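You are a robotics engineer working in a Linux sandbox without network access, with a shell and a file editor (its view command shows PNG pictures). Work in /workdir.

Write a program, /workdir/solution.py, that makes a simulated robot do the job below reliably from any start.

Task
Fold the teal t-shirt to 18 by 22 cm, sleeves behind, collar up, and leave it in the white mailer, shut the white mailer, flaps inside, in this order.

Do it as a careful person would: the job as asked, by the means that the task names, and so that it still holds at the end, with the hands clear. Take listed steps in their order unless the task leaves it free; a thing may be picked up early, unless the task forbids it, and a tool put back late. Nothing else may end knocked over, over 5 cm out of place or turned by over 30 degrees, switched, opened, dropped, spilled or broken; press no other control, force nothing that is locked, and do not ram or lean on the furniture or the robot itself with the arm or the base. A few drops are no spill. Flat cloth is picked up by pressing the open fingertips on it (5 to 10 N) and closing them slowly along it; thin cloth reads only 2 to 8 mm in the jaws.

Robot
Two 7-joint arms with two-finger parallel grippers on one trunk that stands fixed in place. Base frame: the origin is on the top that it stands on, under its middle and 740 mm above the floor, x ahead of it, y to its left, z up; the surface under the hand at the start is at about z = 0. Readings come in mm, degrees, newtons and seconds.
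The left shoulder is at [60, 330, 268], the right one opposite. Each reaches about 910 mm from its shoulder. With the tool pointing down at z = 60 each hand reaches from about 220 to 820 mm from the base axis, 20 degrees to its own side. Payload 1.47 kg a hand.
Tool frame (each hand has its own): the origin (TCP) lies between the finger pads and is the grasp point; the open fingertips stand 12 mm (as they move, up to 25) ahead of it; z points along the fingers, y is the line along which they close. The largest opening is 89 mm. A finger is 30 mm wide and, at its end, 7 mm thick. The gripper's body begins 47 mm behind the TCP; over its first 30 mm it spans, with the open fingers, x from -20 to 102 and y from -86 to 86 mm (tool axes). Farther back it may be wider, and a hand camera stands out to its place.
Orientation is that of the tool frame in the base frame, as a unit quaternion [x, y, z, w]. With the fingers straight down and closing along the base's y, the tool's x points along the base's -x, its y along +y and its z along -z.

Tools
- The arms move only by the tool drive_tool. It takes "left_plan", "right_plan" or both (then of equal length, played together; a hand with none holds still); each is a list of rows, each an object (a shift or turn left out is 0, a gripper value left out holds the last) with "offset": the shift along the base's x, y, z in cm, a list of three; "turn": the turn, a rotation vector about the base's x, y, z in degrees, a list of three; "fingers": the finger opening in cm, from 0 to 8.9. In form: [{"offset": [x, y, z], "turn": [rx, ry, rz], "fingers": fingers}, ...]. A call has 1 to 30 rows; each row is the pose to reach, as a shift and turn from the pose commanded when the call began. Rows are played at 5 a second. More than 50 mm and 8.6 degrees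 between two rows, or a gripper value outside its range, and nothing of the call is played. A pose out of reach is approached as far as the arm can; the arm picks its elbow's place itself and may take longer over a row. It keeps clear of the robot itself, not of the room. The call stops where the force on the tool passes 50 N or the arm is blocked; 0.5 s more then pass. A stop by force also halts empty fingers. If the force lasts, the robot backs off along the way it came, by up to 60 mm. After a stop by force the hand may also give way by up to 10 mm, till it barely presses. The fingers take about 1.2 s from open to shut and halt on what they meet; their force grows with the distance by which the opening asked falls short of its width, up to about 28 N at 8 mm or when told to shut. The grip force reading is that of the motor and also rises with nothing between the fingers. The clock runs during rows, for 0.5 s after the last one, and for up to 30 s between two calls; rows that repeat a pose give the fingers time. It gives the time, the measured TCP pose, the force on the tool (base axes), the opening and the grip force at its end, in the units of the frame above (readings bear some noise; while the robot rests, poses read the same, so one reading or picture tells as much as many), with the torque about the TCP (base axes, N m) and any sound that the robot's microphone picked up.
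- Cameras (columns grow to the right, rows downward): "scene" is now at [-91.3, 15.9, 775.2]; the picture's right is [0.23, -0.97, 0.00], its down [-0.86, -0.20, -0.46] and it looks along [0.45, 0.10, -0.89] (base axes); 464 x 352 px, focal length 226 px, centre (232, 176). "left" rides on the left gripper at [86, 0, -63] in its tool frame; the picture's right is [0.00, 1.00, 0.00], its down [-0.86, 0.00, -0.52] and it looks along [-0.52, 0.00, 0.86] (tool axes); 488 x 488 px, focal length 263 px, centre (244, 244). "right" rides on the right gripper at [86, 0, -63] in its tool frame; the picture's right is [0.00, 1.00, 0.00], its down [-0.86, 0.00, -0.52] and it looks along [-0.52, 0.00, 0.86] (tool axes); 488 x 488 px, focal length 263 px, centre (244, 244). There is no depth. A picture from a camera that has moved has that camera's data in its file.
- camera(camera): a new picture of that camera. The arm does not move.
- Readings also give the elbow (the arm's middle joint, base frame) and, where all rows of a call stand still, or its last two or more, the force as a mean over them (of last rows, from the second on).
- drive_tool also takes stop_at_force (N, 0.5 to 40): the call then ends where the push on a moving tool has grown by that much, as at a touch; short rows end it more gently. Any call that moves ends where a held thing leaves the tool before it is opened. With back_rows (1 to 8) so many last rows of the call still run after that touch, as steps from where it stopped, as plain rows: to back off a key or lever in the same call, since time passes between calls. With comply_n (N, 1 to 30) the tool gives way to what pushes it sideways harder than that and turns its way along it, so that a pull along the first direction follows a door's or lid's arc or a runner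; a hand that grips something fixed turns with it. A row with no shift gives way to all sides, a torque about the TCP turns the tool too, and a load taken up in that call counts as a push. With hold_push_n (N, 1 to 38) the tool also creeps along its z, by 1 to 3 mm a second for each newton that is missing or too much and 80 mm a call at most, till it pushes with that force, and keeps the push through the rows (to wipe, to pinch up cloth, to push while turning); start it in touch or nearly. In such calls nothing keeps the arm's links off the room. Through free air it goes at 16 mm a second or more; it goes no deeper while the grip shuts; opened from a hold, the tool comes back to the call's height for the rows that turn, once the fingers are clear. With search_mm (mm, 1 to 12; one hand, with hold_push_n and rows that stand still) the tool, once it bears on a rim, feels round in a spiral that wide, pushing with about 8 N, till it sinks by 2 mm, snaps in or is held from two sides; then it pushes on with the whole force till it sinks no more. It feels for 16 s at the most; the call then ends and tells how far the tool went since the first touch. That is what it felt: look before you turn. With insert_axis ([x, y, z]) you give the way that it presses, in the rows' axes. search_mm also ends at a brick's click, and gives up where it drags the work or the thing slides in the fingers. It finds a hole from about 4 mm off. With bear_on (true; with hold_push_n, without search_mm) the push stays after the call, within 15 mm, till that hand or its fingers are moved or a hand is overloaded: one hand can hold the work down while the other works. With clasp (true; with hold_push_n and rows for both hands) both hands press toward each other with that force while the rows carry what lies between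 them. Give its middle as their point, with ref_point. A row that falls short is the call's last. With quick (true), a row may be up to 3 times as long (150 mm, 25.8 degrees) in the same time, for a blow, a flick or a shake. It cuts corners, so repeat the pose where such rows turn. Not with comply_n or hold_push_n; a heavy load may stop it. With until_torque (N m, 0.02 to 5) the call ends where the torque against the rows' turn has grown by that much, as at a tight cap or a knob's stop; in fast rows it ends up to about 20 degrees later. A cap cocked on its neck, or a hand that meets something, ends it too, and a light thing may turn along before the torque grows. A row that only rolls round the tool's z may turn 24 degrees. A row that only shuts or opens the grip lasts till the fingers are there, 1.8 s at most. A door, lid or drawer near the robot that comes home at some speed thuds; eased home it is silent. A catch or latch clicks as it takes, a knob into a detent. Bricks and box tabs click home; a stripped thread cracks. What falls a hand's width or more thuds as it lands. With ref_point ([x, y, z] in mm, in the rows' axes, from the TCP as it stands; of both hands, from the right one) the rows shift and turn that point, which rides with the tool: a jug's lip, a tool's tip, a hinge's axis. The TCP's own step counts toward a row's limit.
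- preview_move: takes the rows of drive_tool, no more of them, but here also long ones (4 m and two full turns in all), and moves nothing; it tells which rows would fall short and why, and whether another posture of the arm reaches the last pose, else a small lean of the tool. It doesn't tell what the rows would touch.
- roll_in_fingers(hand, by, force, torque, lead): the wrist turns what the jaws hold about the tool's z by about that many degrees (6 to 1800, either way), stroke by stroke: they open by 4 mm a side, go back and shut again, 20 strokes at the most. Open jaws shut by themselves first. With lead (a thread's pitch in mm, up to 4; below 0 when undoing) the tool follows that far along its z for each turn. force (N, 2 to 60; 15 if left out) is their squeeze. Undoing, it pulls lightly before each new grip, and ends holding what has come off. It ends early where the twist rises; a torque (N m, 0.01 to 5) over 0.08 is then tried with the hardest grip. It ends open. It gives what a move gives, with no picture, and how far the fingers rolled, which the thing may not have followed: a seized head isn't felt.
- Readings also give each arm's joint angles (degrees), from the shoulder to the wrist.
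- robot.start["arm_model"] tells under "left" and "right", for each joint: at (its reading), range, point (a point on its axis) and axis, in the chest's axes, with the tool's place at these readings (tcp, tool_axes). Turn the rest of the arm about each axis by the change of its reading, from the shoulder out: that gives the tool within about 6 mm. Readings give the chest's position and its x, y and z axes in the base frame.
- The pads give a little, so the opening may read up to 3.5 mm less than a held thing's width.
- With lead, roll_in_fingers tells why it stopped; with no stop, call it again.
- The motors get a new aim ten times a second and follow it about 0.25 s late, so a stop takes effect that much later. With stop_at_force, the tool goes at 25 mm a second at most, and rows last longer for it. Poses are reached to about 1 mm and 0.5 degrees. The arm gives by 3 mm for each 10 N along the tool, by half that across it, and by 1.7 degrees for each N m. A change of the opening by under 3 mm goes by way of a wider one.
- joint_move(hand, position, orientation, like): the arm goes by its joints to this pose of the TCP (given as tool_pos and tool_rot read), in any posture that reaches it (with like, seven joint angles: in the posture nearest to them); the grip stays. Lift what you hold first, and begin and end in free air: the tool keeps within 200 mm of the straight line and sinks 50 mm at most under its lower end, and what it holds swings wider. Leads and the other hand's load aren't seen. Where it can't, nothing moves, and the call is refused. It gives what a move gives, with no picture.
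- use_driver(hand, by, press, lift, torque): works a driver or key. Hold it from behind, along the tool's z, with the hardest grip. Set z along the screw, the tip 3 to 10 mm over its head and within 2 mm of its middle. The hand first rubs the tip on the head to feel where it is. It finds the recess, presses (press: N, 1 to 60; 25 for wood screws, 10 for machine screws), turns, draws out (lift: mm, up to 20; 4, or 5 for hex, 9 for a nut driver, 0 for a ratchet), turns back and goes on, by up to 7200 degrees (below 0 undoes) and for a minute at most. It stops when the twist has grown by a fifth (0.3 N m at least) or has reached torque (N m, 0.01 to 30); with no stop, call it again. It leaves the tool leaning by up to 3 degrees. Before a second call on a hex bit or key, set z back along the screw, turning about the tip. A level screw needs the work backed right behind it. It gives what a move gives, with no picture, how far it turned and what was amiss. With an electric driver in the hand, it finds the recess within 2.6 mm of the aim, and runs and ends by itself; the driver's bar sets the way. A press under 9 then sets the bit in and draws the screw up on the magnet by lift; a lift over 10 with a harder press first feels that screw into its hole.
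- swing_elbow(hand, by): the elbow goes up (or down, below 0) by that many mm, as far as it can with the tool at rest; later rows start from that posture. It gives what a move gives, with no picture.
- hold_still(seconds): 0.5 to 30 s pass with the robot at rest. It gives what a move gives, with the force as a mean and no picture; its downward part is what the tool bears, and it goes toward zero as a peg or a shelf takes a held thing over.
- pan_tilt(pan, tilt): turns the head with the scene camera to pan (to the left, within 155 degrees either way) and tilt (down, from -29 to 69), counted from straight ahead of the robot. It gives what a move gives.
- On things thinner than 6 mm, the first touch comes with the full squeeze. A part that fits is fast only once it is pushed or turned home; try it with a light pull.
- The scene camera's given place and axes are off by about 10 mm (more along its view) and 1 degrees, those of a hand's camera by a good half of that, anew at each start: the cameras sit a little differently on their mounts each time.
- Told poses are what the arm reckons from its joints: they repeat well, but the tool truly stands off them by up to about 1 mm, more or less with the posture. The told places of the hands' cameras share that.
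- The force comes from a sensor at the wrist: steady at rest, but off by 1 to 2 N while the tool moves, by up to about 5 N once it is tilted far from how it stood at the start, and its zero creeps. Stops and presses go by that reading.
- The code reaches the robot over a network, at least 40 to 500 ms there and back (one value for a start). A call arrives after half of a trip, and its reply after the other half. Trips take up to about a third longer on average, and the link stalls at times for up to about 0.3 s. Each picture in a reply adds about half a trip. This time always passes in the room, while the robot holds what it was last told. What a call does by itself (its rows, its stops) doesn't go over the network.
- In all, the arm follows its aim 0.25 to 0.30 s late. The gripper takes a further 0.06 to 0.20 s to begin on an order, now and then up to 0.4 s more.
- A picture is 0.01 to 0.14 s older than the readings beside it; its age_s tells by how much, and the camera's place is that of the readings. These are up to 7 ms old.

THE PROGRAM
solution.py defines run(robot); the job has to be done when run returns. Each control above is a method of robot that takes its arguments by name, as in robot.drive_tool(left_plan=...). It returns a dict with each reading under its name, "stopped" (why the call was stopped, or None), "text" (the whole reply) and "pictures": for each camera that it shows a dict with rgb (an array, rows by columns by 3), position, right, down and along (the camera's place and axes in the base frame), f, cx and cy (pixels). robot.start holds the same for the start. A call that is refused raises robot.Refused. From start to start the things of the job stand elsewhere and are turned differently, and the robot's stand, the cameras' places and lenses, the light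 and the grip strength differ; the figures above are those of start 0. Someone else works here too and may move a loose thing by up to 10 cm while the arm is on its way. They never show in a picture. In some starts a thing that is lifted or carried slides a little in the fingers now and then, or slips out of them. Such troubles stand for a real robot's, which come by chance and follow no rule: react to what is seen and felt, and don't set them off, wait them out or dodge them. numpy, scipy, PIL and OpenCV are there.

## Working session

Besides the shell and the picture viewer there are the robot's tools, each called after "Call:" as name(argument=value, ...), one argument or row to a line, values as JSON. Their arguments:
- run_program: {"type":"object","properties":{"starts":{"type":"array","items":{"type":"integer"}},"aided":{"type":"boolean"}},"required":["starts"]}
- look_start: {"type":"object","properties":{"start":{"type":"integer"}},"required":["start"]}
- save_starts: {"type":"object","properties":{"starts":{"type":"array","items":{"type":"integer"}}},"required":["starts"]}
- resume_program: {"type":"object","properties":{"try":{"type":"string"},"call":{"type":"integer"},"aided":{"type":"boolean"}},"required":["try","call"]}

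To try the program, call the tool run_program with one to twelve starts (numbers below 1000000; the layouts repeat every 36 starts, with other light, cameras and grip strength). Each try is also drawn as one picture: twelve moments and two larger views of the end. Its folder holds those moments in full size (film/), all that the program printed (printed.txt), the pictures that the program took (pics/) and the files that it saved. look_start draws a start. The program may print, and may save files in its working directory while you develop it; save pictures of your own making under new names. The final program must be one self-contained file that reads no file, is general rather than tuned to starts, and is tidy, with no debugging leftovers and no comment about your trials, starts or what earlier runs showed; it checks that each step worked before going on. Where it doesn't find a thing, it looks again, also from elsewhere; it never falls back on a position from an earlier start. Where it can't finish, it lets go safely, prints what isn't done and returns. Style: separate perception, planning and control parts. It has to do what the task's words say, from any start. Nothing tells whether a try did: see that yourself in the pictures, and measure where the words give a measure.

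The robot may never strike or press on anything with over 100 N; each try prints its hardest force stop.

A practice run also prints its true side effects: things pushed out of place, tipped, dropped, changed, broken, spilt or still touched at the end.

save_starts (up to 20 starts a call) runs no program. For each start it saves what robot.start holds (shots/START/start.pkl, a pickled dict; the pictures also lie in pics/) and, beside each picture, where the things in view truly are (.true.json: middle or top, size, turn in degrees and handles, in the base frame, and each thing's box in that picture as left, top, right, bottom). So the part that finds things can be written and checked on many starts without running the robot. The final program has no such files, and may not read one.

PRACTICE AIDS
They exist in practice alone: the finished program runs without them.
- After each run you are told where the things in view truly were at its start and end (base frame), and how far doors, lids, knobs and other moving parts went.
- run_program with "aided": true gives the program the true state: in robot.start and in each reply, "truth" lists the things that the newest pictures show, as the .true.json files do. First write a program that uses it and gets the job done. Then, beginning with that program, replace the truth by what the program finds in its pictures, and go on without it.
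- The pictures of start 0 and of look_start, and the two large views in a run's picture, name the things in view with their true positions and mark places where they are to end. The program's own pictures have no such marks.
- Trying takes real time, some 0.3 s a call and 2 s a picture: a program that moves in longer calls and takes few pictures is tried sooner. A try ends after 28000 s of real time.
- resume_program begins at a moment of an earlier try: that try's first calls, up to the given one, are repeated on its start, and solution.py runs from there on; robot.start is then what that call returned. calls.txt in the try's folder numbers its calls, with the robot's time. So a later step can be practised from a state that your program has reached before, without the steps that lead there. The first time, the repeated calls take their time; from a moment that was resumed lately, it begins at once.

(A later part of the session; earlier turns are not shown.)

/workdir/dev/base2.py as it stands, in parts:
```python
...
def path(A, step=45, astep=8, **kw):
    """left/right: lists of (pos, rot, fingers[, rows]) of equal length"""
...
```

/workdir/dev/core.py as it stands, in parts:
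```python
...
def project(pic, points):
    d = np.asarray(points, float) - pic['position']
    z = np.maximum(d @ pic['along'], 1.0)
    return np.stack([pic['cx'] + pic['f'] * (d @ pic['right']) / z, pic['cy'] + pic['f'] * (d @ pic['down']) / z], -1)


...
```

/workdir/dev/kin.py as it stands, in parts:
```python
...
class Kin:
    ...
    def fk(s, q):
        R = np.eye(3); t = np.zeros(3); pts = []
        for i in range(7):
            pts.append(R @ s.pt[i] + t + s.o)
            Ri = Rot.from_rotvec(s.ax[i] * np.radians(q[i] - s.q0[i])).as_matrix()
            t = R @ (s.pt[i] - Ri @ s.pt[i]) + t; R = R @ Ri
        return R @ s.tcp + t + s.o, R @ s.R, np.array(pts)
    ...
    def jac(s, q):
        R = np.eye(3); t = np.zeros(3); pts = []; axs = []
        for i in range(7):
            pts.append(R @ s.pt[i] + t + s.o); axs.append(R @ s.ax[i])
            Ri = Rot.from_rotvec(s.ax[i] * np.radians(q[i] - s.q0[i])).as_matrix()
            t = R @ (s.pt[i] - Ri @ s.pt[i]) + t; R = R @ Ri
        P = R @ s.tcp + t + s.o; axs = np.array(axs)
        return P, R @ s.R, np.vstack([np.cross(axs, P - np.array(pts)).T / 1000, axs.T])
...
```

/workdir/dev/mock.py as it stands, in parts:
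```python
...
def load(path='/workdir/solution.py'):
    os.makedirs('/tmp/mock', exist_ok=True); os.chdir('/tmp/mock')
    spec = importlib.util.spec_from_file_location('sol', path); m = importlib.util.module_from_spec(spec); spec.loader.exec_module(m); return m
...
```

View /workdir/pics/m.png

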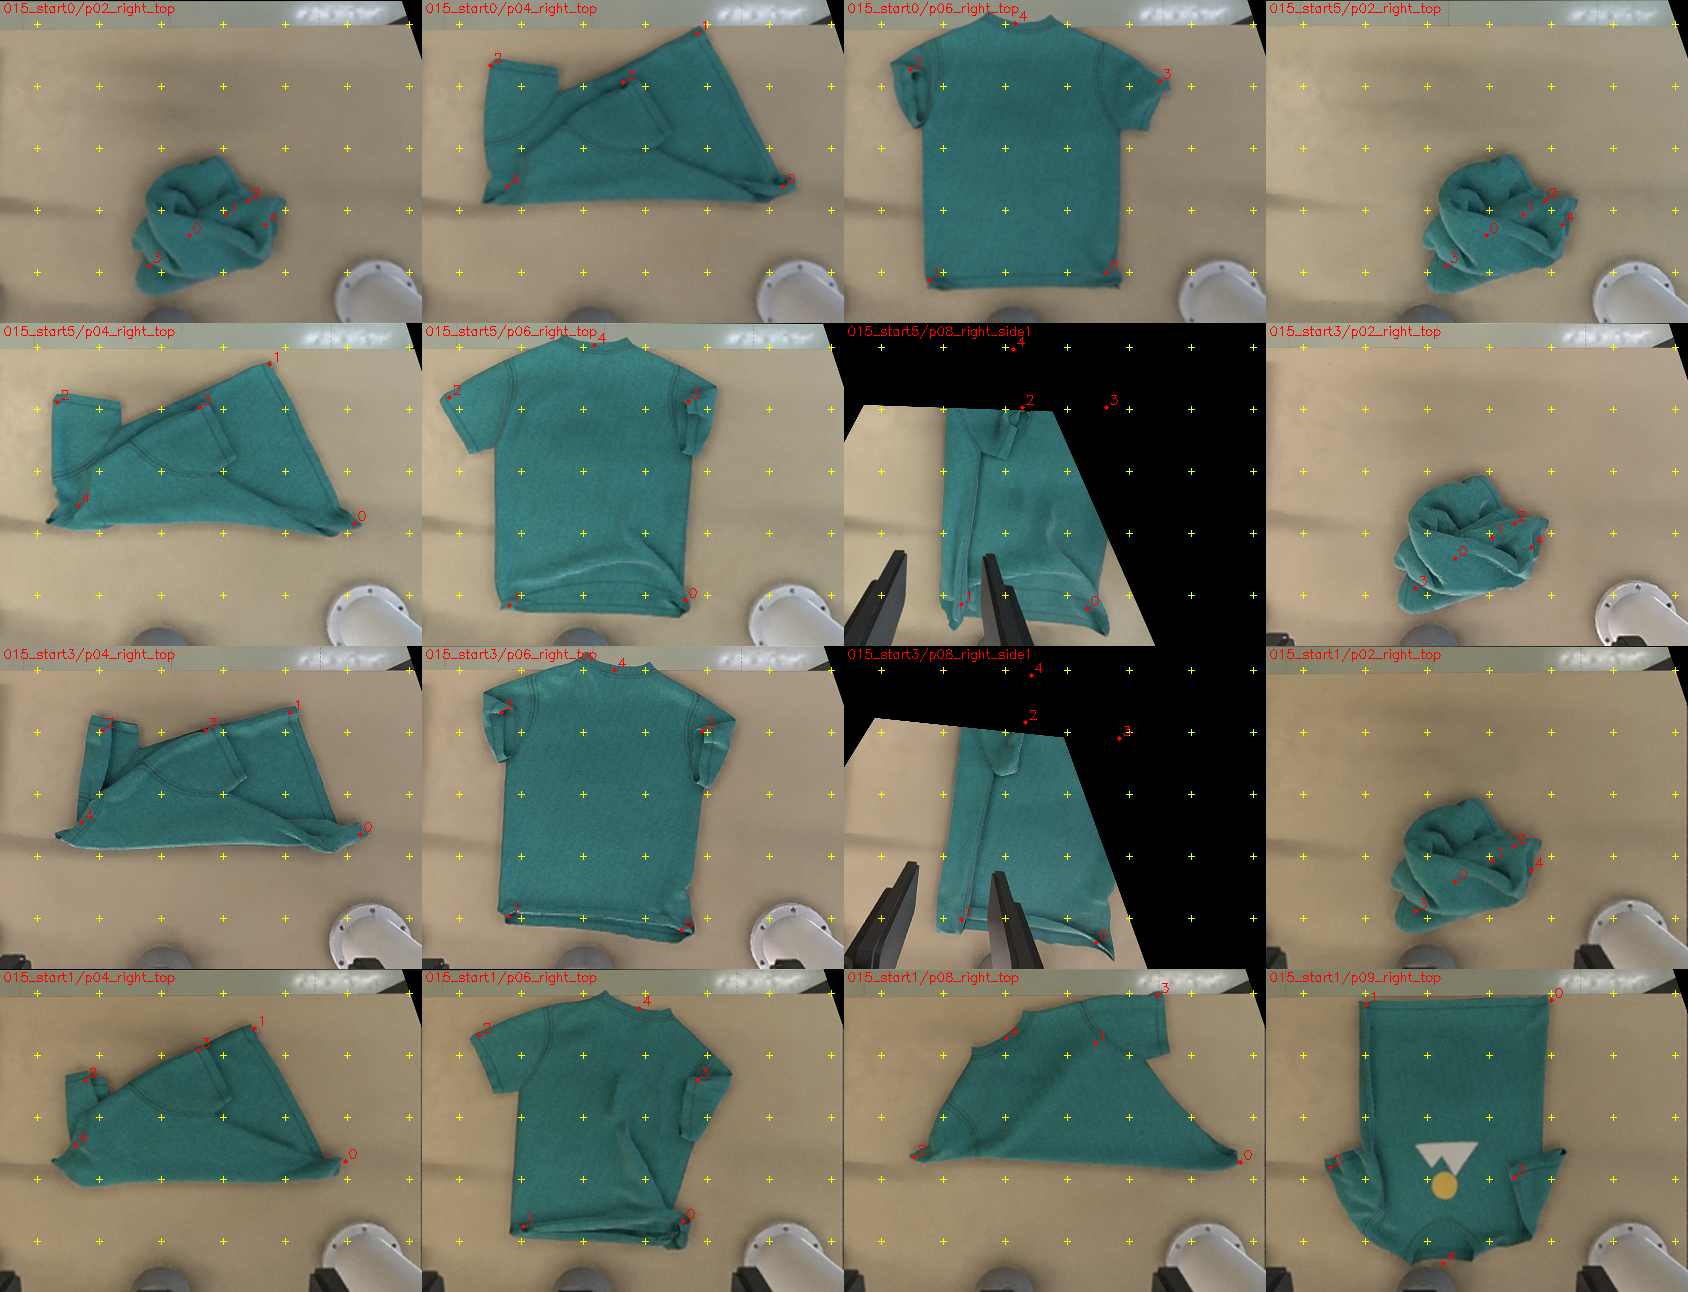

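View /workdir/pics/m2.png

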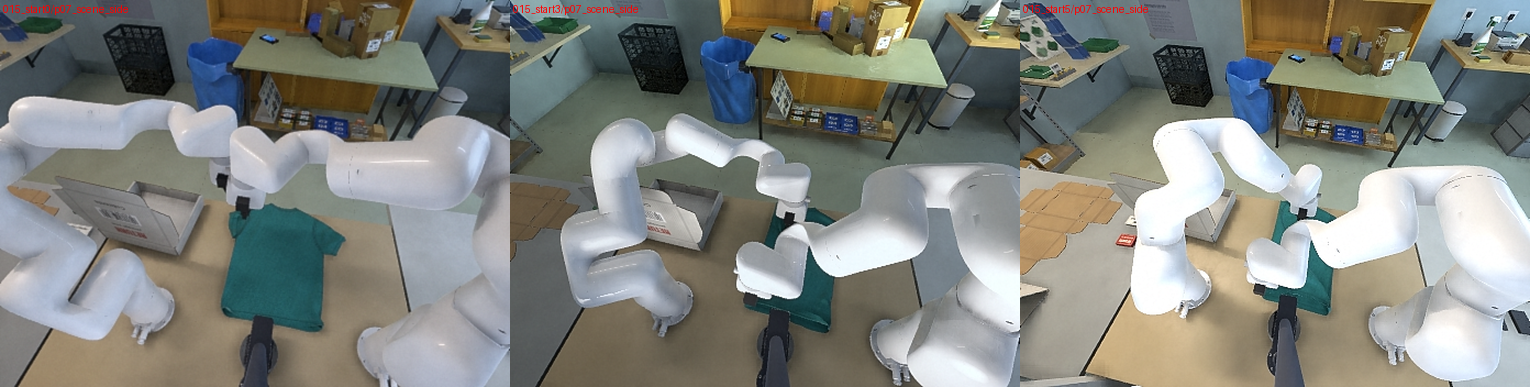

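```bash
cd /workdir; cat dev/kin.py; cat dev/mock.py; cat dev/sw.py; python3 - <<'E'
import pickle
for s in (3,5,0):
    R=pickle.load(open(f'runs/015_start{s}/rec.pkl','rb'))
    print('--',s)
    for r in R:
        if r['time_s']>80 and r['time_s']<112:
            print('%.0f'%r['time_s'],[round(x) for x in r['left_joint angles']],[round(x) for x in r['left_elbow']],[round(x) for x in r['left_tool_pos']],'|',[round(x) for x in r['right_joint angles']],[round(x) for x in r['right_elbow']],[round(x) for x in r['right_tool_pos']])
R=pickle.load(open(f'runs/015_start3/rec.pkl','rb'))
for r in R:
    if 'leant' in r['text']: print(r['text'][:600]); break
E
```

```text
import numpy as np
from scipy.spatial.transform import Rotation as Rot
from scipy.optimize import least_squares
class Kin:
    def __init__(s, start, hand):
        m = start['arm_model'][hand]
        s.q0 = np.array(m['at']); s.rng = np.array(m['range']); s.pt = np.array(m['point']); s.ax = np.array(m['axis'])
        s.ax /= np.linalg.norm(s.ax, axis=1)[:, None]
        s.tcp = np.array(m['tcp']); s.R = np.array(m['tool_axes']).T
        s.o = np.array(start['chest position'])
    def fk(s, q):
        R = np.eye(3); t = np.zeros(3); pts = []
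        for i in range(7):
            pts.append(R @ s.pt[i] + t + s.o)
            Ri = Rot.from_rotvec(s.ax[i] * np.radians(q[i] - s.q0[i])).as_matrix()
            t = R @ (s.pt[i] - Ri @ s.pt[i]) + t; R = R @ Ri
        return R @ s.tcp + t + s.o, R @ s.R, np.array(pts)
    def ik(s, p, rot, like, w=(1,0.1,1,0.1,0.1,0.1,0.1)):
        like = np.array(like, float)
        def res(q):
            P, R, _ = s.fk(q)
            return np.r_[P - p, 200 * Rot.from_matrix(R @ rot.as_matrix().T).as_rotvec(), 0.02 * np.array(w) * (q - like)]
        r = least_squares(res, np.clip(like, s.rng[:, 0] + 1, s.rng[:, 1] - 1), bounds=(s.rng[:, 0], s.rng[:, 1]))
        return r.x, np.linalg.norm(r.fun[:6])
    def jac(s, q):
        R = np.eye(3); t = np.zeros(3); pts = []; axs = []
        for i in range(7):
            pts.append(R @ s.pt[i] + t + s.o); axs.append(R @ s.ax[i])
            Ri = Rot.from_rotvec(s.ax[i] * np.radians(q[i] - s.q0[i])).as_matrix()
            t = R @ (s.pt[i] - Ri @ s.pt[i]) + t; R = R @ Ri
        P = R @ s.tcp + t + s.o; axs = np.array(axs)
        return P, R @ s.R, np.vstack([np.cross(axs, P - np.array(pts)).T / 1000, axs.T])
    def track(s, p, rot, q, home=None, gain=0.0, n=6):
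        q = np.array(q, float)
        for it in range(n):
            P, R, J = s.jac(q)
            e = np.r_[(p - P) / 1000, Rot.from_matrix(rot.as_matrix() @ R.T).as_rotvec()]
            free = np.ones(7)
            for _ in range(3):
                Jf = J * free; Ji = Jf.T @ np.linalg.inv(Jf @ Jf.T + 1e-5 * np.eye(6)); dq = np.degrees(Ji @ e)
                if home is not None and it == 0: dq += free * ((np.eye(7) - Ji @ Jf) @ (gain * (home - q)))
                hit = ((q + dq < s.rng[:, 0]) | (q + dq > s.rng[:, 1])) & (free > 0)
                if not hit.any(): break
                free[hit] = 0
            q = np.clip(q + dq * min(1, 15 / max(np.abs(dq).max(), 1e-9)), s.rng[:, 0], s.rng[:, 1])
        P, R, _ = s.jac(q)
        return q, np.linalg.norm(np.r_[p - P, 200 * Rot.from_matrix(rot.as_matrix() @ R.T).as_rotvec()])
"""dry run of solution.py against a fake robot: checks row limits and reach; pictures are those of the start"""
import sys, pickle, os, numpy as np, importlib.util
from scipy.spatial.transform import Rotation as Rot
sys.path.insert(0, '/workdir/dev')
from kin import Kin
QUEUE = {}
class Refused(Exception): pass
class Mock:
    Refused = Refused
    def __init__(s, k):
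        s.start = pickle.load(open('/workdir/shots/%d/start.pkl' % k, 'rb')); s.r = {k: v for k, v in s.start.items() if k != 'pictures'}
        s.K = {h: Kin(s.start, h) for h in ('left', 'right')}; s.q = {h: np.array(s.start[h + '_joint angles']) for h in s.K}; s.r['text'] = ''; s.r['stopped'] = None
        import json, glob
        s.truth = sum([(lambda d: d if isinstance(d, list) else d['things'])(json.load(open(f))) for f in glob.glob('/workdir/shots/%d/pics/*.true.json' % k)], [])
    def setpose(s, h, p, R, what):
        q, e = s.K[h].ik(p, R, s.q[h], w=(1, .05, 1, .05, .05, .05, .05)) if what == 'jm' else s.K[h].track(p, R, s.q[h]); s.q[h] = q; s.r[h + '_joint angles'] = list(q); s.r[h + '_elbow'] = list(s.K[h].fk(q)[2][3])
        el = s.K[h].fk(q)[2][3]
        if e > 3 or el[0] < -75: s.bad.append('%s %s %s err%.0f elbow%s q%s' % (what, h, p.round(), e, el.round(), q.round()))
        s.r[h + '_tool_pos'] = list(p); s.r[h + '_tool_rot'] = list(R.as_quat())
    def drive_tool(s, quick=False, **kw):
        s.bad = []; n = 0
        for h in s.K:
            plan = kw.get(h + '_plan')
            if not plan: continue
            p0 = np.array(s.r[h + '_tool_pos']); R0 = Rot.from_quat(s.r[h + '_tool_rot']); pp, RR = p0, R0; n = len(plan)
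            for i, row in enumerate(plan):
                p = p0 + np.array(row['offset']) * 10; R = Rot.from_rotvec(row['turn'], degrees=True) * R0
                assert np.linalg.norm(p - pp) <= (150 if quick else 50) and np.degrees((R * RR.inv()).magnitude()) <= (25.8 if quick else 8.6)
                pp, RR = p, R
                s.setpose(h, p, R, 't%.0f' % s.r['time_s'])
                if 'fingers' in row: s.r[h + '_opening'] = max(row['fingers'] * 10, 4)
        for b in s.bad[:1] + s.bad[1:][-1:]: print(b)
        s.r['time_s'] += n * 0.2 + 0.7
        return dict(s.r)
    def joint_move(s, hand, position, orientation, like):
        s.bad = []; s.q[hand] = np.array(like, float); s.setpose(hand, np.array(position), Rot.from_quat(orientation), 'jm'); s.r['time_s'] += 3.5
        print('jm', hand, s.q[hand].round(), s.bad); return dict(s.r)
    def pan_tilt(s, **k): return dict(s.r)
    def hold_still(s, seconds): s.r['time_s'] += seconds; return dict(s.r)
    def camera(s, camera):
        if QUEUE.get(camera):
            q = QUEUE[camera]; f = q.pop(0) if len(q) > 1 else q[0]
            return {'pictures': {camera: pickle.load(open(f, 'rb'))['pic']}, 'truth': s.truth}
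        return {'pictures': {camera: s.start['pictures']['scene']}, 'truth': s.truth}
def load(path='/workdir/solution.py'):
    os.makedirs('/tmp/mock', exist_ok=True); os.chdir('/tmp/mock')
    spec = importlib.util.spec_from_file_location('sol', path); m = importlib.util.module_from_spec(spec); spec.loader.exec_module(m); return m
if __name__ == '__main__':
    for f in sys.argv[2:]: QUEUE.setdefault(os.path.basename(f).split('_')[1], []).append(os.path.abspath(f))
    m = load(); r = Mock(int(sys.argv[1])); m.run(r); print('time', r.r['time_s'])
import pickle,numpy as np,sys,re
sys.path.insert(0,'/workdir/dev')
from kin import Kin
s=pickle.load(open('/workdir/shots/0/start.pkl','rb'))
K={h:Kin(s,h) for h in ('left','right')}
def swivel(h,q):
    p,R,pts=K[h].fk(q); S,E,W=pts[1],pts[3],pts[5]
    a=(W-S)/np.linalg.norm(W-S); up=np.array([0,0,1.])-a[2]*a; up/=np.linalg.norm(up)
    return np.degrees(np.arctan2(np.cross(up,E-S)@a,(E-S)@up)), np.linalg.norm(W-S)
if __name__=='__main__':
    d=sys.argv[1]; R=pickle.load(open(d+'/rec.pkl','rb'))
    tags=[l.split()[0] for l in open(d+'/log.txt') if re.match(r'[\w-]+ t\d+ ',l)]
    out=[]
    for t,r in zip(tags,R):
        if t in('shut','stretch'): continue
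        out.append('%s%.0f '%(t,r['time_s'])+' '.join('%s%+.0f/%.0f/%.0f'%(h[0],*swivel(h,r[h+'_joint angles']),r[h+'_elbow'][0]) for h in K))
    for i in range(0,len(out),3): print(' | '.join('%-46s'%o for o in out[i:i+3]))
-- 3
85 [60, -21, 10, 174, 24, 33, 118] [23, 375, 560] [125, 116, 38] | [42, -19, 7, 172, 30, 49, 94] [22, -355, 562] [125, -165, 38]
90 [35, -27, -17, 126, -8, 80, 81] [-3, 394, 552] [400, 250, 320] | [45, -26, 10, 114, -4, 86, 54] [-3, -381, 554] [276, -39, 404]
96 [126, -52, -100, 140, -70, 56, 70] [240, 493, 440] [404, 146, 26] | [61, 20, 20, 130, -12, 31, 96] [115, -193, 527] [127, 126, 27]
97 [126, -52, -100, 140, -70, 56, 70] [240, 493, 440] [404, 146, 28] | [61, 20, 20, 130, -12, 31, 96] [115, -193, 527] [128, 128, 28]
101 [155, -53, -105, 125, -64, 59, 82] [302, 386, 432] [386, 2, 38] | [58, 11, 22, 141, -8, 29, 93] [96, -233, 547] [122, 76, 39]
104 [142, -48, -85, 121, -49, 74, 72] [261, 420, 468] [392, 22, 169] | [48, 2, 16, 126, -4, 52, 71] [90, -276, 559] [271, 77, 164]
108 [8, -25, 4, 126, 2, 79, 71] [-17, 336, 555] [400, 250, 320] | [47, 2, 15, 126, 0, 52, 68] [94, -275, 559] [277, 71, 159]
110 [17, -19, 16, 128, 6, 70, 71] [8, 331, 561] [372, 112, 272] | [43, 10, 13, 133, 2, 39, 59] [127, -251, 547] [294, 39, 70]
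-- 5
82 [60, -21, 10, 174, 24, 32, 119] [24, 375, 560] [126, 114, 38] | [44, -21, 7, 174, 30, 48, 96] [15, -364, 560] [124, -163, 38]
87 [35, -27, -18, 126, -8, 79, 81] [-3, 394, 552] [401, 251, 319] | [46, -26, 9, 115, -4, 85, 55] [-3, -385, 554] [276, -40, 403]
92 [49, 6, -28, 151, 9, 24, 10] [130, 288, 554] [405, 208, 26] | [65, 19, 18, 132, -11, 30, 94] [106, -194, 529] [112, 124, 26]
98 [49, 6, -28, 151, 9, 24, 10] [129, 289, 555] [406, 208, 27] | [65, 19, 18, 132, -11, 30, 94] [105, -194, 529] [112, 125, 27]
101 [63, 21, -18, 126, 12, 34, 35] [142, 202, 524] [396, -12, 37] | [63, 12, 19, 140, -8, 29, 91] [93, -226, 545] [111, 85, 38]
106 [-36, 30, 88, 122, -35, 62, 67] [211, 376, 520] [396, 8, 169] | [51, 3, 12, 125, -1, 51, 65] [95, -270, 558] [272, 80, 158]
109 [7, -25, 5, 126, 2, 79, 71] [-19, 335, 555] [400, 250, 320] | [51, 3, 12, 125, -1, 51, 65] [94, -271, 558] [272, 80, 158]
-- 0
82 [51, 50, 0, 77, 0, 53, 82] [221, 129, 416] [472, -180, 28] | [1, -14, 10, 168, -3, 43, 162] [40, -321, 565] [253, -310, 31]
86 [35, -6, -1, 81, -1, 105, 104] [77, 319, 565] [400, 106, 481] | [21, -11, 5, 86, 1, 105, 96] [53, -327, 566] [400, -154, 480]
88 [34, -8, -2, 83, -1, 105, 102] [70, 325, 566] [399, 122, 481] | [20, -12, 4, 88, 1, 105, 94] [47, -331, 565] [400, -171, 480]
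94 [59, -21, 11, 174, 26, 32, 117] [22, 374, 560] [126, 114, 38] | [43, -21, 9, 174, 30, 48, 96] [12, -364, 560] [124, -164, 38]
99 [33, -26, -16, 126, -7, 80, 80] [-3, 387, 553] [401, 250, 320] | [46, -26, 10, 115, -4, 85, 55] [-5, -383, 554] [275, -40, 403]
103 [85, -29, -54, 141, -25, 59, 46] [92, 448, 540] [384, 162, 178] | [46, 7, 14, 116, -2, 55, 61] [111, -260, 553] [315, 102, 187]
105 [84, -29, -55, 142, -25, 58, 46] [91, 450, 538] [383, 162, 177] | [46, 7, 14, 116, -3, 54, 61] [111, -259, 553] [315, 103, 187]
107 [96, -39, -59, 137, -33, 68, 55] [121, 487, 513] [383, 152, 204] | [45, 3, 14, 116, -2, 57, 60] [99, -273, 557] [316, 94, 213]
111 [98, -37, -52, 125, -28, 81, 57] [123, 474, 521] [380, 131, 290] | [44, -2, 13, 110, 0, 70, 57] [83, -291, 562] [321, 71, 282]
time_s: 95.7
left_tool_pos: [404.0, 146.5, 26.5]
left_tool_rot: [0.998, -0.057, 0.005, -0.001]
left_force: [-0.2, 0.4, 3.7]
left_ft_torque: [-0.09, 0.09, -0.01]
left_opening: 43.7
left_finger_force: 0.5
left_joint angles: [125.5, -52.3, -99.7, 140.0, -70.2, 56.3, 69.7]
left_elbow: [240.1, 492.9, 439.8]
right_tool_pos: [127.2, 125.9, 26.9]
right_tool_rot: [0.999, -0.052, -0.002, -0.001]
right_force: [0.1, -0.5, 6.5]
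right_ft_torque: [-0.25, 0.09, 0.01]
right_opening: 44.5
right_finger_force: 1.7
right_joint angles: [61.3, 19.9, 19.6, 130.5, -12.3, 31.2, 96.3]
right_elbow: [114.9, -193.0, 527.1]
```

```bash
cd /workdir; cat dev/mbase.py dev/e9.py; sed -n 1,80p dev/base2.py; cat runs/015_start5/calls.txt | cut -c1-90 | sed -n 15,36p
```

```text
class Box:
    def __init__(s, c, yaw):
        a = np.radians(yaw - 90); s.c = np.array([c[0], c[1], 0.]); s.X = np.array([np.cos(a), np.sin(a), 0]); s.Y = np.array([-np.sin(a), np.cos(a), 0]); s.Z = np.array([0, 0, 1.])
        s.h = s.c - 114 * s.X + 60 * s.Z
    def ax(s, phi):
        a = np.radians(phi); return np.sin(a) * s.X + np.cos(a) * s.Z, np.cos(a) * s.X - np.sin(a) * s.Z
    def p(s, phi, S, Y, N):
        u, n = s.ax(phi); return s.h + S * u + Y * s.Y + N * n
    def v(s, phi, S, Y, N):
        u, n = s.ax(phi); return S * u + Y * s.Y + N * n
    def w(s, X, Y, Z): return s.c + X * s.X + Y * s.Y + Z * s.Z
def tq(r): log('      T', r['left_ft_torque'], r['right_ft_torque'], 'elb', r['left_elbow'], r['right_elbow'], [l for l in r['text'].split('\n') if 'sound' in l or 'heard' in l])
def side(B, h, phi, tilt=None):
    if h == 'right':
        t = np.radians(12 if tilt is None else tilt); return frame(B.v(phi, -np.sin(t), np.cos(t), 0), B.v(phi, 1, 0, 0))
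    t = np.radians(30 if tilt is None else tilt); return frame(B.v(phi, -np.sin(t), -np.cos(t), 0), B.v(phi, -1, 0, 0))
def fold_rows(crease, out, n, R, o=46, rad=34):
    """crease point, direction of the flat flap, lid normal -> poses of the sweep by the front finger"""
    def at(a, b): return crease + a * out + (b - o / 2 - 3.5) * n - R.apply([0, 0, 23])
    P = [at(rad + 45, -22), at(rad, -22), at(rad, -9)]
    for th in (20, 40, 60, 80, 100, 120):
        t = np.radians(th); P.append(at(rad * np.cos(t), rad * np.sin(t) - 5 * np.cos(t)))
    P.append(at(-32, 30)); P.append(at(-42, 30))
    return P
def turned(c, axis, ang, p, R):
    q = Rot.from_rotvec(np.asarray(axis) * np.radians(ang)); return c + q.apply(p - c), q * R
def tip_at(crease, out, n, R, th, r, W=14, back=0):
    t = np.radians(th); e = np.cos(t) * out + np.sin(t) * n; m = -np.sin(t) * out + np.cos(t) * n
    return crease + r * e - (W / 2 * abs(np.cos(t)) + 1.5 + back) * m - R.apply([0, 0, 24])
def run(robot):
    k = which(robot)
    A = Arms(robot); home(A); B = Box((320, 380), 90)
    robot.pan_tilt(pan=38, tilt=55)
    def look(*cams):
        for c in cams or ('right',): snap(A, c, 'm'); parts(A)
    def go(tag, **kw): tq(brief(path(A, **kw), tag))
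    PH = 14
    far2 = {6: 0, 8: 0, 10: 0, 11: 160}[k]; near = {6: 100, 8: 112, 10: 112, 11: 100}[k]
    def rgrip(phi): return B.p(phi, 140, -137, 0), side(B, 'right', phi)
    p, R = rgrip(0)
    u, n = B.ax(PH)
    Rl = side(B, 'left', PH, 25); cl = B.p(PH, 150, 132, 0); pl = cl + 18 * B.Y - Rl.apply([0, 0, 24])
    go('near', left=[([380, 560, 450], tool(-110), 40), (pl - Rl.apply([0, 0, 80]), Rl)], right=[([380, -50, 300], tool(-120), 40), (p - R.apply([0, 0, 110]), R)])
    go('grip', step=30, right=[(p, R), (None, None, 0)])
    go('lid', right=[rgrip(t) for t in (5, 10, PH)]); look()
    # far wing
    go('lgrip', step=30, left=[(pl, Rl), (None, None, 0)])
    ax = np.cross(B.Y, n)
    for a, b in ((0, 40), (40, 120)):
        go('turn%d' % b, left=[turned(cl, ax, t, pl, Rl) for t in np.arange(a + 8, b + 1, 8)])
    q, Rq = turned(cl, ax, 64, pl, Rl)
    go('ease', left=[turned(cl, ax, t, pl, Rl) for t in np.arange(112, 63, -8)] + [(None, None, 24), (q - Rq.apply([0, 0, 60]), None, None, 2)]); look()
    if far2:
        Rl2 = side(B, 'left', PH, 15); c2 = B.p(PH, 160, 132, 0)
        go('stage2', step=25, left=[(tip_at(c2, B.Y, n, Rl2, 60, 34) + 40 * B.Y, Rl2, 0)] + [(tip_at(c2, B.Y, n, Rl2, t, 34), Rl2) for t in np.linspace(60, far2, 9)]); look()
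        go('back', step=25, left=[(tip_at(c2, B.Y, n, Rl2, t, 34), Rl2) for t in np.linspace(far2, 60, 5)] + [(tip_at(c2, B.Y, n, Rl2, 60, 34) + 40 * B.Y,)]); look()
    else:
        Rl2 = side(B, 'left', PH, 15); c2 = B.p(PH, 150, 132, 0)
        def at2(a, b, o=50): return c2 + a * B.Y + (b - o / 2 - 3.5) * n - Rl2.apply([0, 0, 23])
        go('stage2', step=15, left=[(at2(55, 30), Rl2, 50), (at2(20, 30), Rl2), (at2(0, 33), Rl2), (at2(-20, 31), Rl2), (at2(-34, 25), Rl2), (at2(-42, 22), Rl2)]); look()
        pp = c2 - 42 * B.Y + 3.5 * n - Rl2.apply([0, 0, 24])
        go('pinch', left=[(pp, Rl2, 0), (None, None, 0)]); look()
        go('free', step=25, left=[(pp + 30 * n, Rl2, 76, 5), (pp + 30 * n + 85 * B.Y,)]); look()
    # tuck flap
    Rt = frame(-u, B.Y); ct = B.p(PH, 224, -65, 0); pt = ct + (14 + 24) * u
    go('to tuck', left=[(B.p(PH, 330, 200, 30), Rt, 36), (pt + 70 * u, Rt), (pt, Rt, None, 3), (None, None, 0)])
    ax = np.cross(u, n)
    for a, b in ((0, 40), (40, 96)):
        go('turn%d' % b, left=[turned(ct, ax, t, pt, Rt) for t in np.arange(a + 8, b + 1, 8)])
    q, Rq = turned(ct, ax, 48, pt, Rt)
    go('ease', left=[turned(ct, ax, t, pt, Rt) for t in np.arange(88, 47, -8)] + [(None, None, 24), (q - Rq.apply([0, 0, 60]), None, None, 2)]); look()
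    o = 50
    def at(a, b, o=o): return ct + a * u + (b - o / 2 - 3.5) * n - Rt.apply([0, 0, 23])
    go('stage2', step=15, left=[(at(55, 33), Rt, o), (at(25, 33), Rt), (at(0, 38), Rt), (at(-20, 36), Rt), (at(-36, 28), Rt), (at(-44, 24), Rt)]); look()
    def lpinch(phi): return B.p(phi, 224 - 21, -65, 3.5), frame(-B.ax(phi)[0], B.Y)
    go('pinch', left=[lpinch(PH) + (0,), (None, None, 0)]); look()
    # near wing
    Rr = side(B, 'right', PH); cr = B.p(PH, 150, -132, 0)
    P = lambda t, r=34, back=0: (tip_at(cr, -B.Y, n, Rr, t, r, back=back), Rr)
    go('roff', step=25, right=[(None, None, 20), P(0, 70, -7), P(0, 70, 14) + (0,), P(0, 34, 12)])
    go('sweep', step=12, right=[P(0, 34, 0), P(20, 37), P(40, 41), P(60, 40), P(80, 36)]); look('left')
    go('sweep', step=12, right=[P(t) for t in np.linspace(90, near, 5)]); look()
    def P2(phi, t, r=34): return tip_at(B.p(phi, 150, -132, 0), -B.Y, B.ax(phi)[1], side(B, 'right', PH), t, r), side(B, 'right', PH)
    for a, b in ((PH, 34), (34, 42), (42, 50)):
        ts = np.arange(a + 4, b + 1, 4)
        r = path(A, left=[lpinch(t) for t in ts], right=[P2(t, 102) for t in ts]); tq(brief(r, 'lower%d' % b)); look()
        if r['stopped']: return
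    go('back', step=25, right=[(P2(50, 102)[0] - 50 * B.Y,)]); look()
    r = path(A, left=[lpinch(t) for t in (54, 58, 62)]); tq(brief(r, 'lower62')); look()
    if r['stopped']: return
    Rp = frame(B.Y * 0.9 - B.Z * 0.42, B.Z)
    def press(phi, gap=0): return B.p(phi, 140, -112, -10 - gap) - Rp.apply([0, 0, 24]), Rp
    go('press', step=25, right=[(press(62, 40)[0] - 60 * B.Y, Rp), press(62, 40), press(62)])
    p, R = lpinch(62)
    go('release', step=25, left=[(p + 38 * B.ax(62)[1], R, 86, 5), (p + 38 * B.ax(62)[1] + 80 * B.ax(62)[0], R), (B.w(170, 60, 260), tool(-150))]); look('left')
    for a, b in ((62, 74), (74, 80), (80, 91)):
        go('shut%d' % b, right=[press(t) for t in np.linspace(a, b, 5)]); look('left')
    go('off', step=25, right=[press(90, 60)]); look('left')
    robot.hold_still(seconds=10); look('left', 'scene')

import sys, os
from scipy import ndimage as ndi
from PIL import Image
REC = []
LOG = open('log.txt', 'w')
def log(*a):
    print(*a, file=LOG, flush=True)
def brief(r, tag=''):
    log(tag, 't=%.1f' % r['time_s'], (r['stopped'] or '')[:90], *['| %s %s F%s o%.1f g%.1f' % (h[0], r[h + '_tool_pos'], r[h + '_force'], r[h + '_opening'], r[h + '_finger_force']) for h in ('left', 'right')], 'real %.0f' % (time.time() - T0))
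    REC.append({k: v for k, v in r.items() if k not in ('pictures', 'truth')}); pickle.dump(REC, open('rec.pkl', 'wb'))
    for l in r['text'].split('\n'):
        if 'reach' in l or 'leant' in l: log('   !!', l[:200])
    return r
SH = {'left': np.array([60, 330, 268.]), 'right': np.array([60, -330, 268.])}
def auto(h, p, yaw, lim=590):
    d = np.array(p[:2], float) - SH[h][:2]; r = np.linalg.norm(d); d /= r
    for lean in range(0, 91, 5):
        a = np.radians(lean)
        w = np.array([r - 247 * np.sin(a) - 76 * np.cos(a), p[2] - 268 + 247 * np.cos(a) - 76 * np.sin(a)])
        if np.linalg.norm(w) < lim: break
    return Rot.from_rotvec(np.array([d[1], -d[0], 0]) * a) * tool(yaw)
def path(A, step=45, astep=8, **kw):
    """left/right: lists of (pos, rot, fingers[, rows]) of equal length"""
    tg = {h: kw.pop(h) for h in ('left', 'right') if h in kw}
    cur = {h: (A.pos[h], A.rot[h]) for h in tg}; plans = {h: [] for h in tg}
    for i in range(len(next(iter(tg.values())))):
        n = 1; T = {}
        for h in tg:
            t = list(tg[h][i]) + [None] * 4
            p = cur[h][0] if t[0] is None else np.array(t[0], float); r = cur[h][1] if t[1] is None else t[1]
            rv = (r * cur[h][1].inv()).as_rotvec(); T[h] = (p, r, rv, t[2])
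            n = max(n, t[3] or 1, int(np.ceil(np.linalg.norm(p - cur[h][0]) / step)), int(np.ceil(np.degrees(np.linalg.norm(rv)) / astep)))
        for h, (p, r, rv, f) in T.items():
            plans[h] += [(cur[h][0] + (p - cur[h][0]) * k / n, Rot.from_rotvec(rv * k / n) * cur[h][1], f) for k in range(1, n + 1)]
            cur[h] = (p, r)
    return A.play(plans, **kw)
def project(pic, P):
    d = np.asarray(P, float) - np.array(pic['position'])
    z = d @ np.array(pic['along'])
    return np.stack([pic['cx'] + pic['f'] * (d @ np.array(pic['right'])) / z, pic['cy'] + pic['f'] * (d @ np.array(pic['down'])) / z], -1)
X0, Y0, NX, NY = 0, -450, 560, 700
def ortho(pic, z=0):
    x, y = np.meshgrid(np.arange(NX) + X0, np.arange(NY) + Y0, indexing='ij')
    uv = project(pic, np.stack([x, y, np.full(x.shape, z)], -1)).astype(np.float32) - 0.5
    return cv2.remap(pic['rgb'], uv[..., 0], uv[..., 1], cv2.INTER_CUBIC)
def teal(rgb):
    f = cv2.GaussianBlur(rgb.astype(np.float32), (0, 0), 1) + 3
    R, G, B = f[..., 0], f[..., 1], f[..., 2]
    return ((G - R) / (G + R) > 0.17) & (B / G > 0.7) & (B / G < 1.3)
def largest(m):
    l, n = ndi.label(m)
    return ndi.binary_fill_holes(l == 1 + np.argmax(ndi.sum(m, l, range(1, n + 1)))) if n else m
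NP = [0]
def snap(A, cam, tag='', z=3):
    r = A.r.camera(camera=cam); pic = r['pictures'][cam]
    NP[0] += 1
    log('PIC', NP[0], cam, tag, shirt(r))
    pickle.dump({'pic': pic, 'truth': r.get('truth'), 'read': {k: v for k, v in r.items() if k not in ('pictures', 'truth')}}, open('p%02d_%s_%s.pkl' % (NP[0], cam, tag), 'wb'))
    A.truth = r.get('truth')
    return pic
def home(A):
    A.last = A.r.joint_move(hand='right', position=[400, -250, 380], orientation=list(tool(180).as_quat()), like=[13, -20, 0, 110, 0, 90, 13])
    A.last = A.r.joint_move(hand='left', position=[420, 250, 450], orientation=list(tool(180).as_quat()), like=[12, -15, 0, 95, 0, 100, 12])
    A.sync()
def pinch(A, spots, o=44, z=22.5):
    """spots: hand -> (x, y, yaw)"""
    brief(path(A, **{h: [([x, y, 110], tool(w), o), ([x, y, 50], None, o, 2), ([x, y, z + 5], None, o, 2), ([x, y, z], None, o, 2)] for h, (x, y, w) in spots.items()}), 'down')
    return brief(A.play({h: [(A.pos[h], A.rot[h], f) for f in (30, 16, 0, 0)] for h in spots}), 'shut')

def frame(z, x):
    z = np.array(z, float); z /= np.linalg.norm(z); x = np.array(x, float); x = x - z * (x @ z); x /= np.linalg.norm(x)
    return Rot.from_matrix(np.c_[x, np.cross(z, x), z])
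def parts(A):
    T = {t['name'].replace('white mailer', '').strip(): t for t in A.truth}
    log('   ', {k: T[k]['now'] for k in ('lid', 'tuck flap', 'left lid wing', 'right lid wing') if k in T}, (T['']['centre'], T['']['yaw'], T[''].get('tilt')) if '' in T else None)
    return T
def which(robot):
    f = robot.start['pictures']['scene']['f']
    return {226.2: 0, 194.1: 1, 238.8: 2, 217.0: 3, 186.9: 4, 191.2: 5, 178.8: 6, 196.9: 7, 200.3: 8, 176.9: 9, 230.5: 10, 203.9: 11}[round(f, 1)]
15 45.6 s drive_tool
16 49.1 s drive_tool
17 51.3 s drive_tool
18 56.2 s drive_tool
19 61.1 s drive_tool
20 61.2 s camera
21 68.1 s drive_tool
22 69.8 s drive_tool
23 74.3 s drive_tool
24 76.1 s drive_tool
25 76.2 s camera
26 81.7 s drive_tool
27 87.0 s drive_tool
28 87.1 s camera
29 92.3 s drive_tool
30 98.0 s drive_tool
31 101.2 s drive_tool
32 101.4 s camera
33 106.5 s drive_tool
34 109.0 s joint_move
35 109.2 s camera
```

```bash
cd /workdir; python3 - <<'E'
import pickle, numpy as np
s=pickle.load(open('shots/0/start.pkl','rb'))
for h in ('left','right'):
    m=s['arm_model'][h]; print(h,m['range']); print(np.round(m['point'])); print(np.round(m['axis'],2))
E
cat > /tmp/ov.py <<'E'
import sys,pickle,numpy as np,cv2
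sys.path.insert(0,'/workdir/dev')
from kin import Kin
from core import project
from scipy.spatial.transform import Rotation as Rot
s=pickle.load(open('/workdir/shots/0/start.pkl','rb')); K={h:Kin(s,h) for h in ('left','right')}
ims=[]
for f in sys.argv[1:]:
    d=pickle.load(open(f,'rb')); pic=d['pic']; im=cv2.resize(pic['rgb'],None,fx=2,fy=2,interpolation=cv2.INTER_CUBIC)
    for h in K:
        q=d['read'][h+'_joint angles']; P,R,pts=K[h].fk(q); _,_,J=K[h].jac(q); ax=J[3:].T
        U=lambda p: tuple(int(v) for v in project(pic,p)*2)
        ch=[pts[1],pts[3],pts[5],P-247*R[:,2],P]
        for a,b in zip(ch,ch[1:]): cv2.line(im,U(a),U(b),(255,0,0),1)
        for j in (1,3,5):
            for t in (-100,-50,50,100): cv2.circle(im,U(pts[j]+t*ax[j]),2,(0,0,255) if t>0 else (0,200,0),-1)
    for z in (0,100,200,300):
        for a in range(0,360,30): cv2.circle(im,U(np.array([(55 if z==0 else 25)*np.cos(np.radians(a)),(55 if z==0 else 25)*np.sin(np.radians(a)),z])),1,(255,255,0),-1)
    ims.append(im)
cv2.imwrite('/workdir/pics/m.png',np.hstack(ims)[...,::-1])
E
python3 /tmp/ov.py runs/015_start0/p07_scene_side.pkl runs/015_start5/p07_scene_side.pkl
```

```text
left [[-175.0, 175.0], [-116.0, 118.0], [-175.0, 175.0], [-3.0, 181.0], [-175.0, 175.0], [-95.0, 178.0], [-175.0, 175.0]]
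[[ 60. 330.   0.]
 [ 60. 330.   0.]
 [-24. 280. 276.]
 [ 16. 308. 294.]
 [306. 505. 323.]
 [306. 505. 323.]
 [369. 547. 226.]]
[[ 0.    0.   -1.  ]
 [-0.51  0.86  0.  ]
 [ 0.29  0.17 -0.94]
 [-0.56  0.83 -0.02]
 [-0.82 -0.55  0.14]
 [-0.56  0.83 -0.  ]
 [-0.   -0.    1.  ]]
right [[-175.0, 175.0], [-116.0, 118.0], [-175.0, 175.0], [-3.0, 181.0], [-175.0, 175.0], [-95.0, 178.0], [-175.0, 175.0]]
[[  60. -330.    0.]
 [  60. -330.    0.]
 [  86. -302.  290.]
 [ 119. -261.  284.]
 [ 338.   13.  299.]
 [ 338.   13.  299.]
 [ 385.   72.  202.]]
[[ 0.    0.    1.  ]
 [-0.73  0.69  0.  ]
 [ 0.09  0.1   0.99]
 [-0.78  0.62  0.01]
 [ 0.61  0.77 -0.18]
 [-0.78  0.62  0.  ]
 [-0.   -0.   -1.  ]]
```

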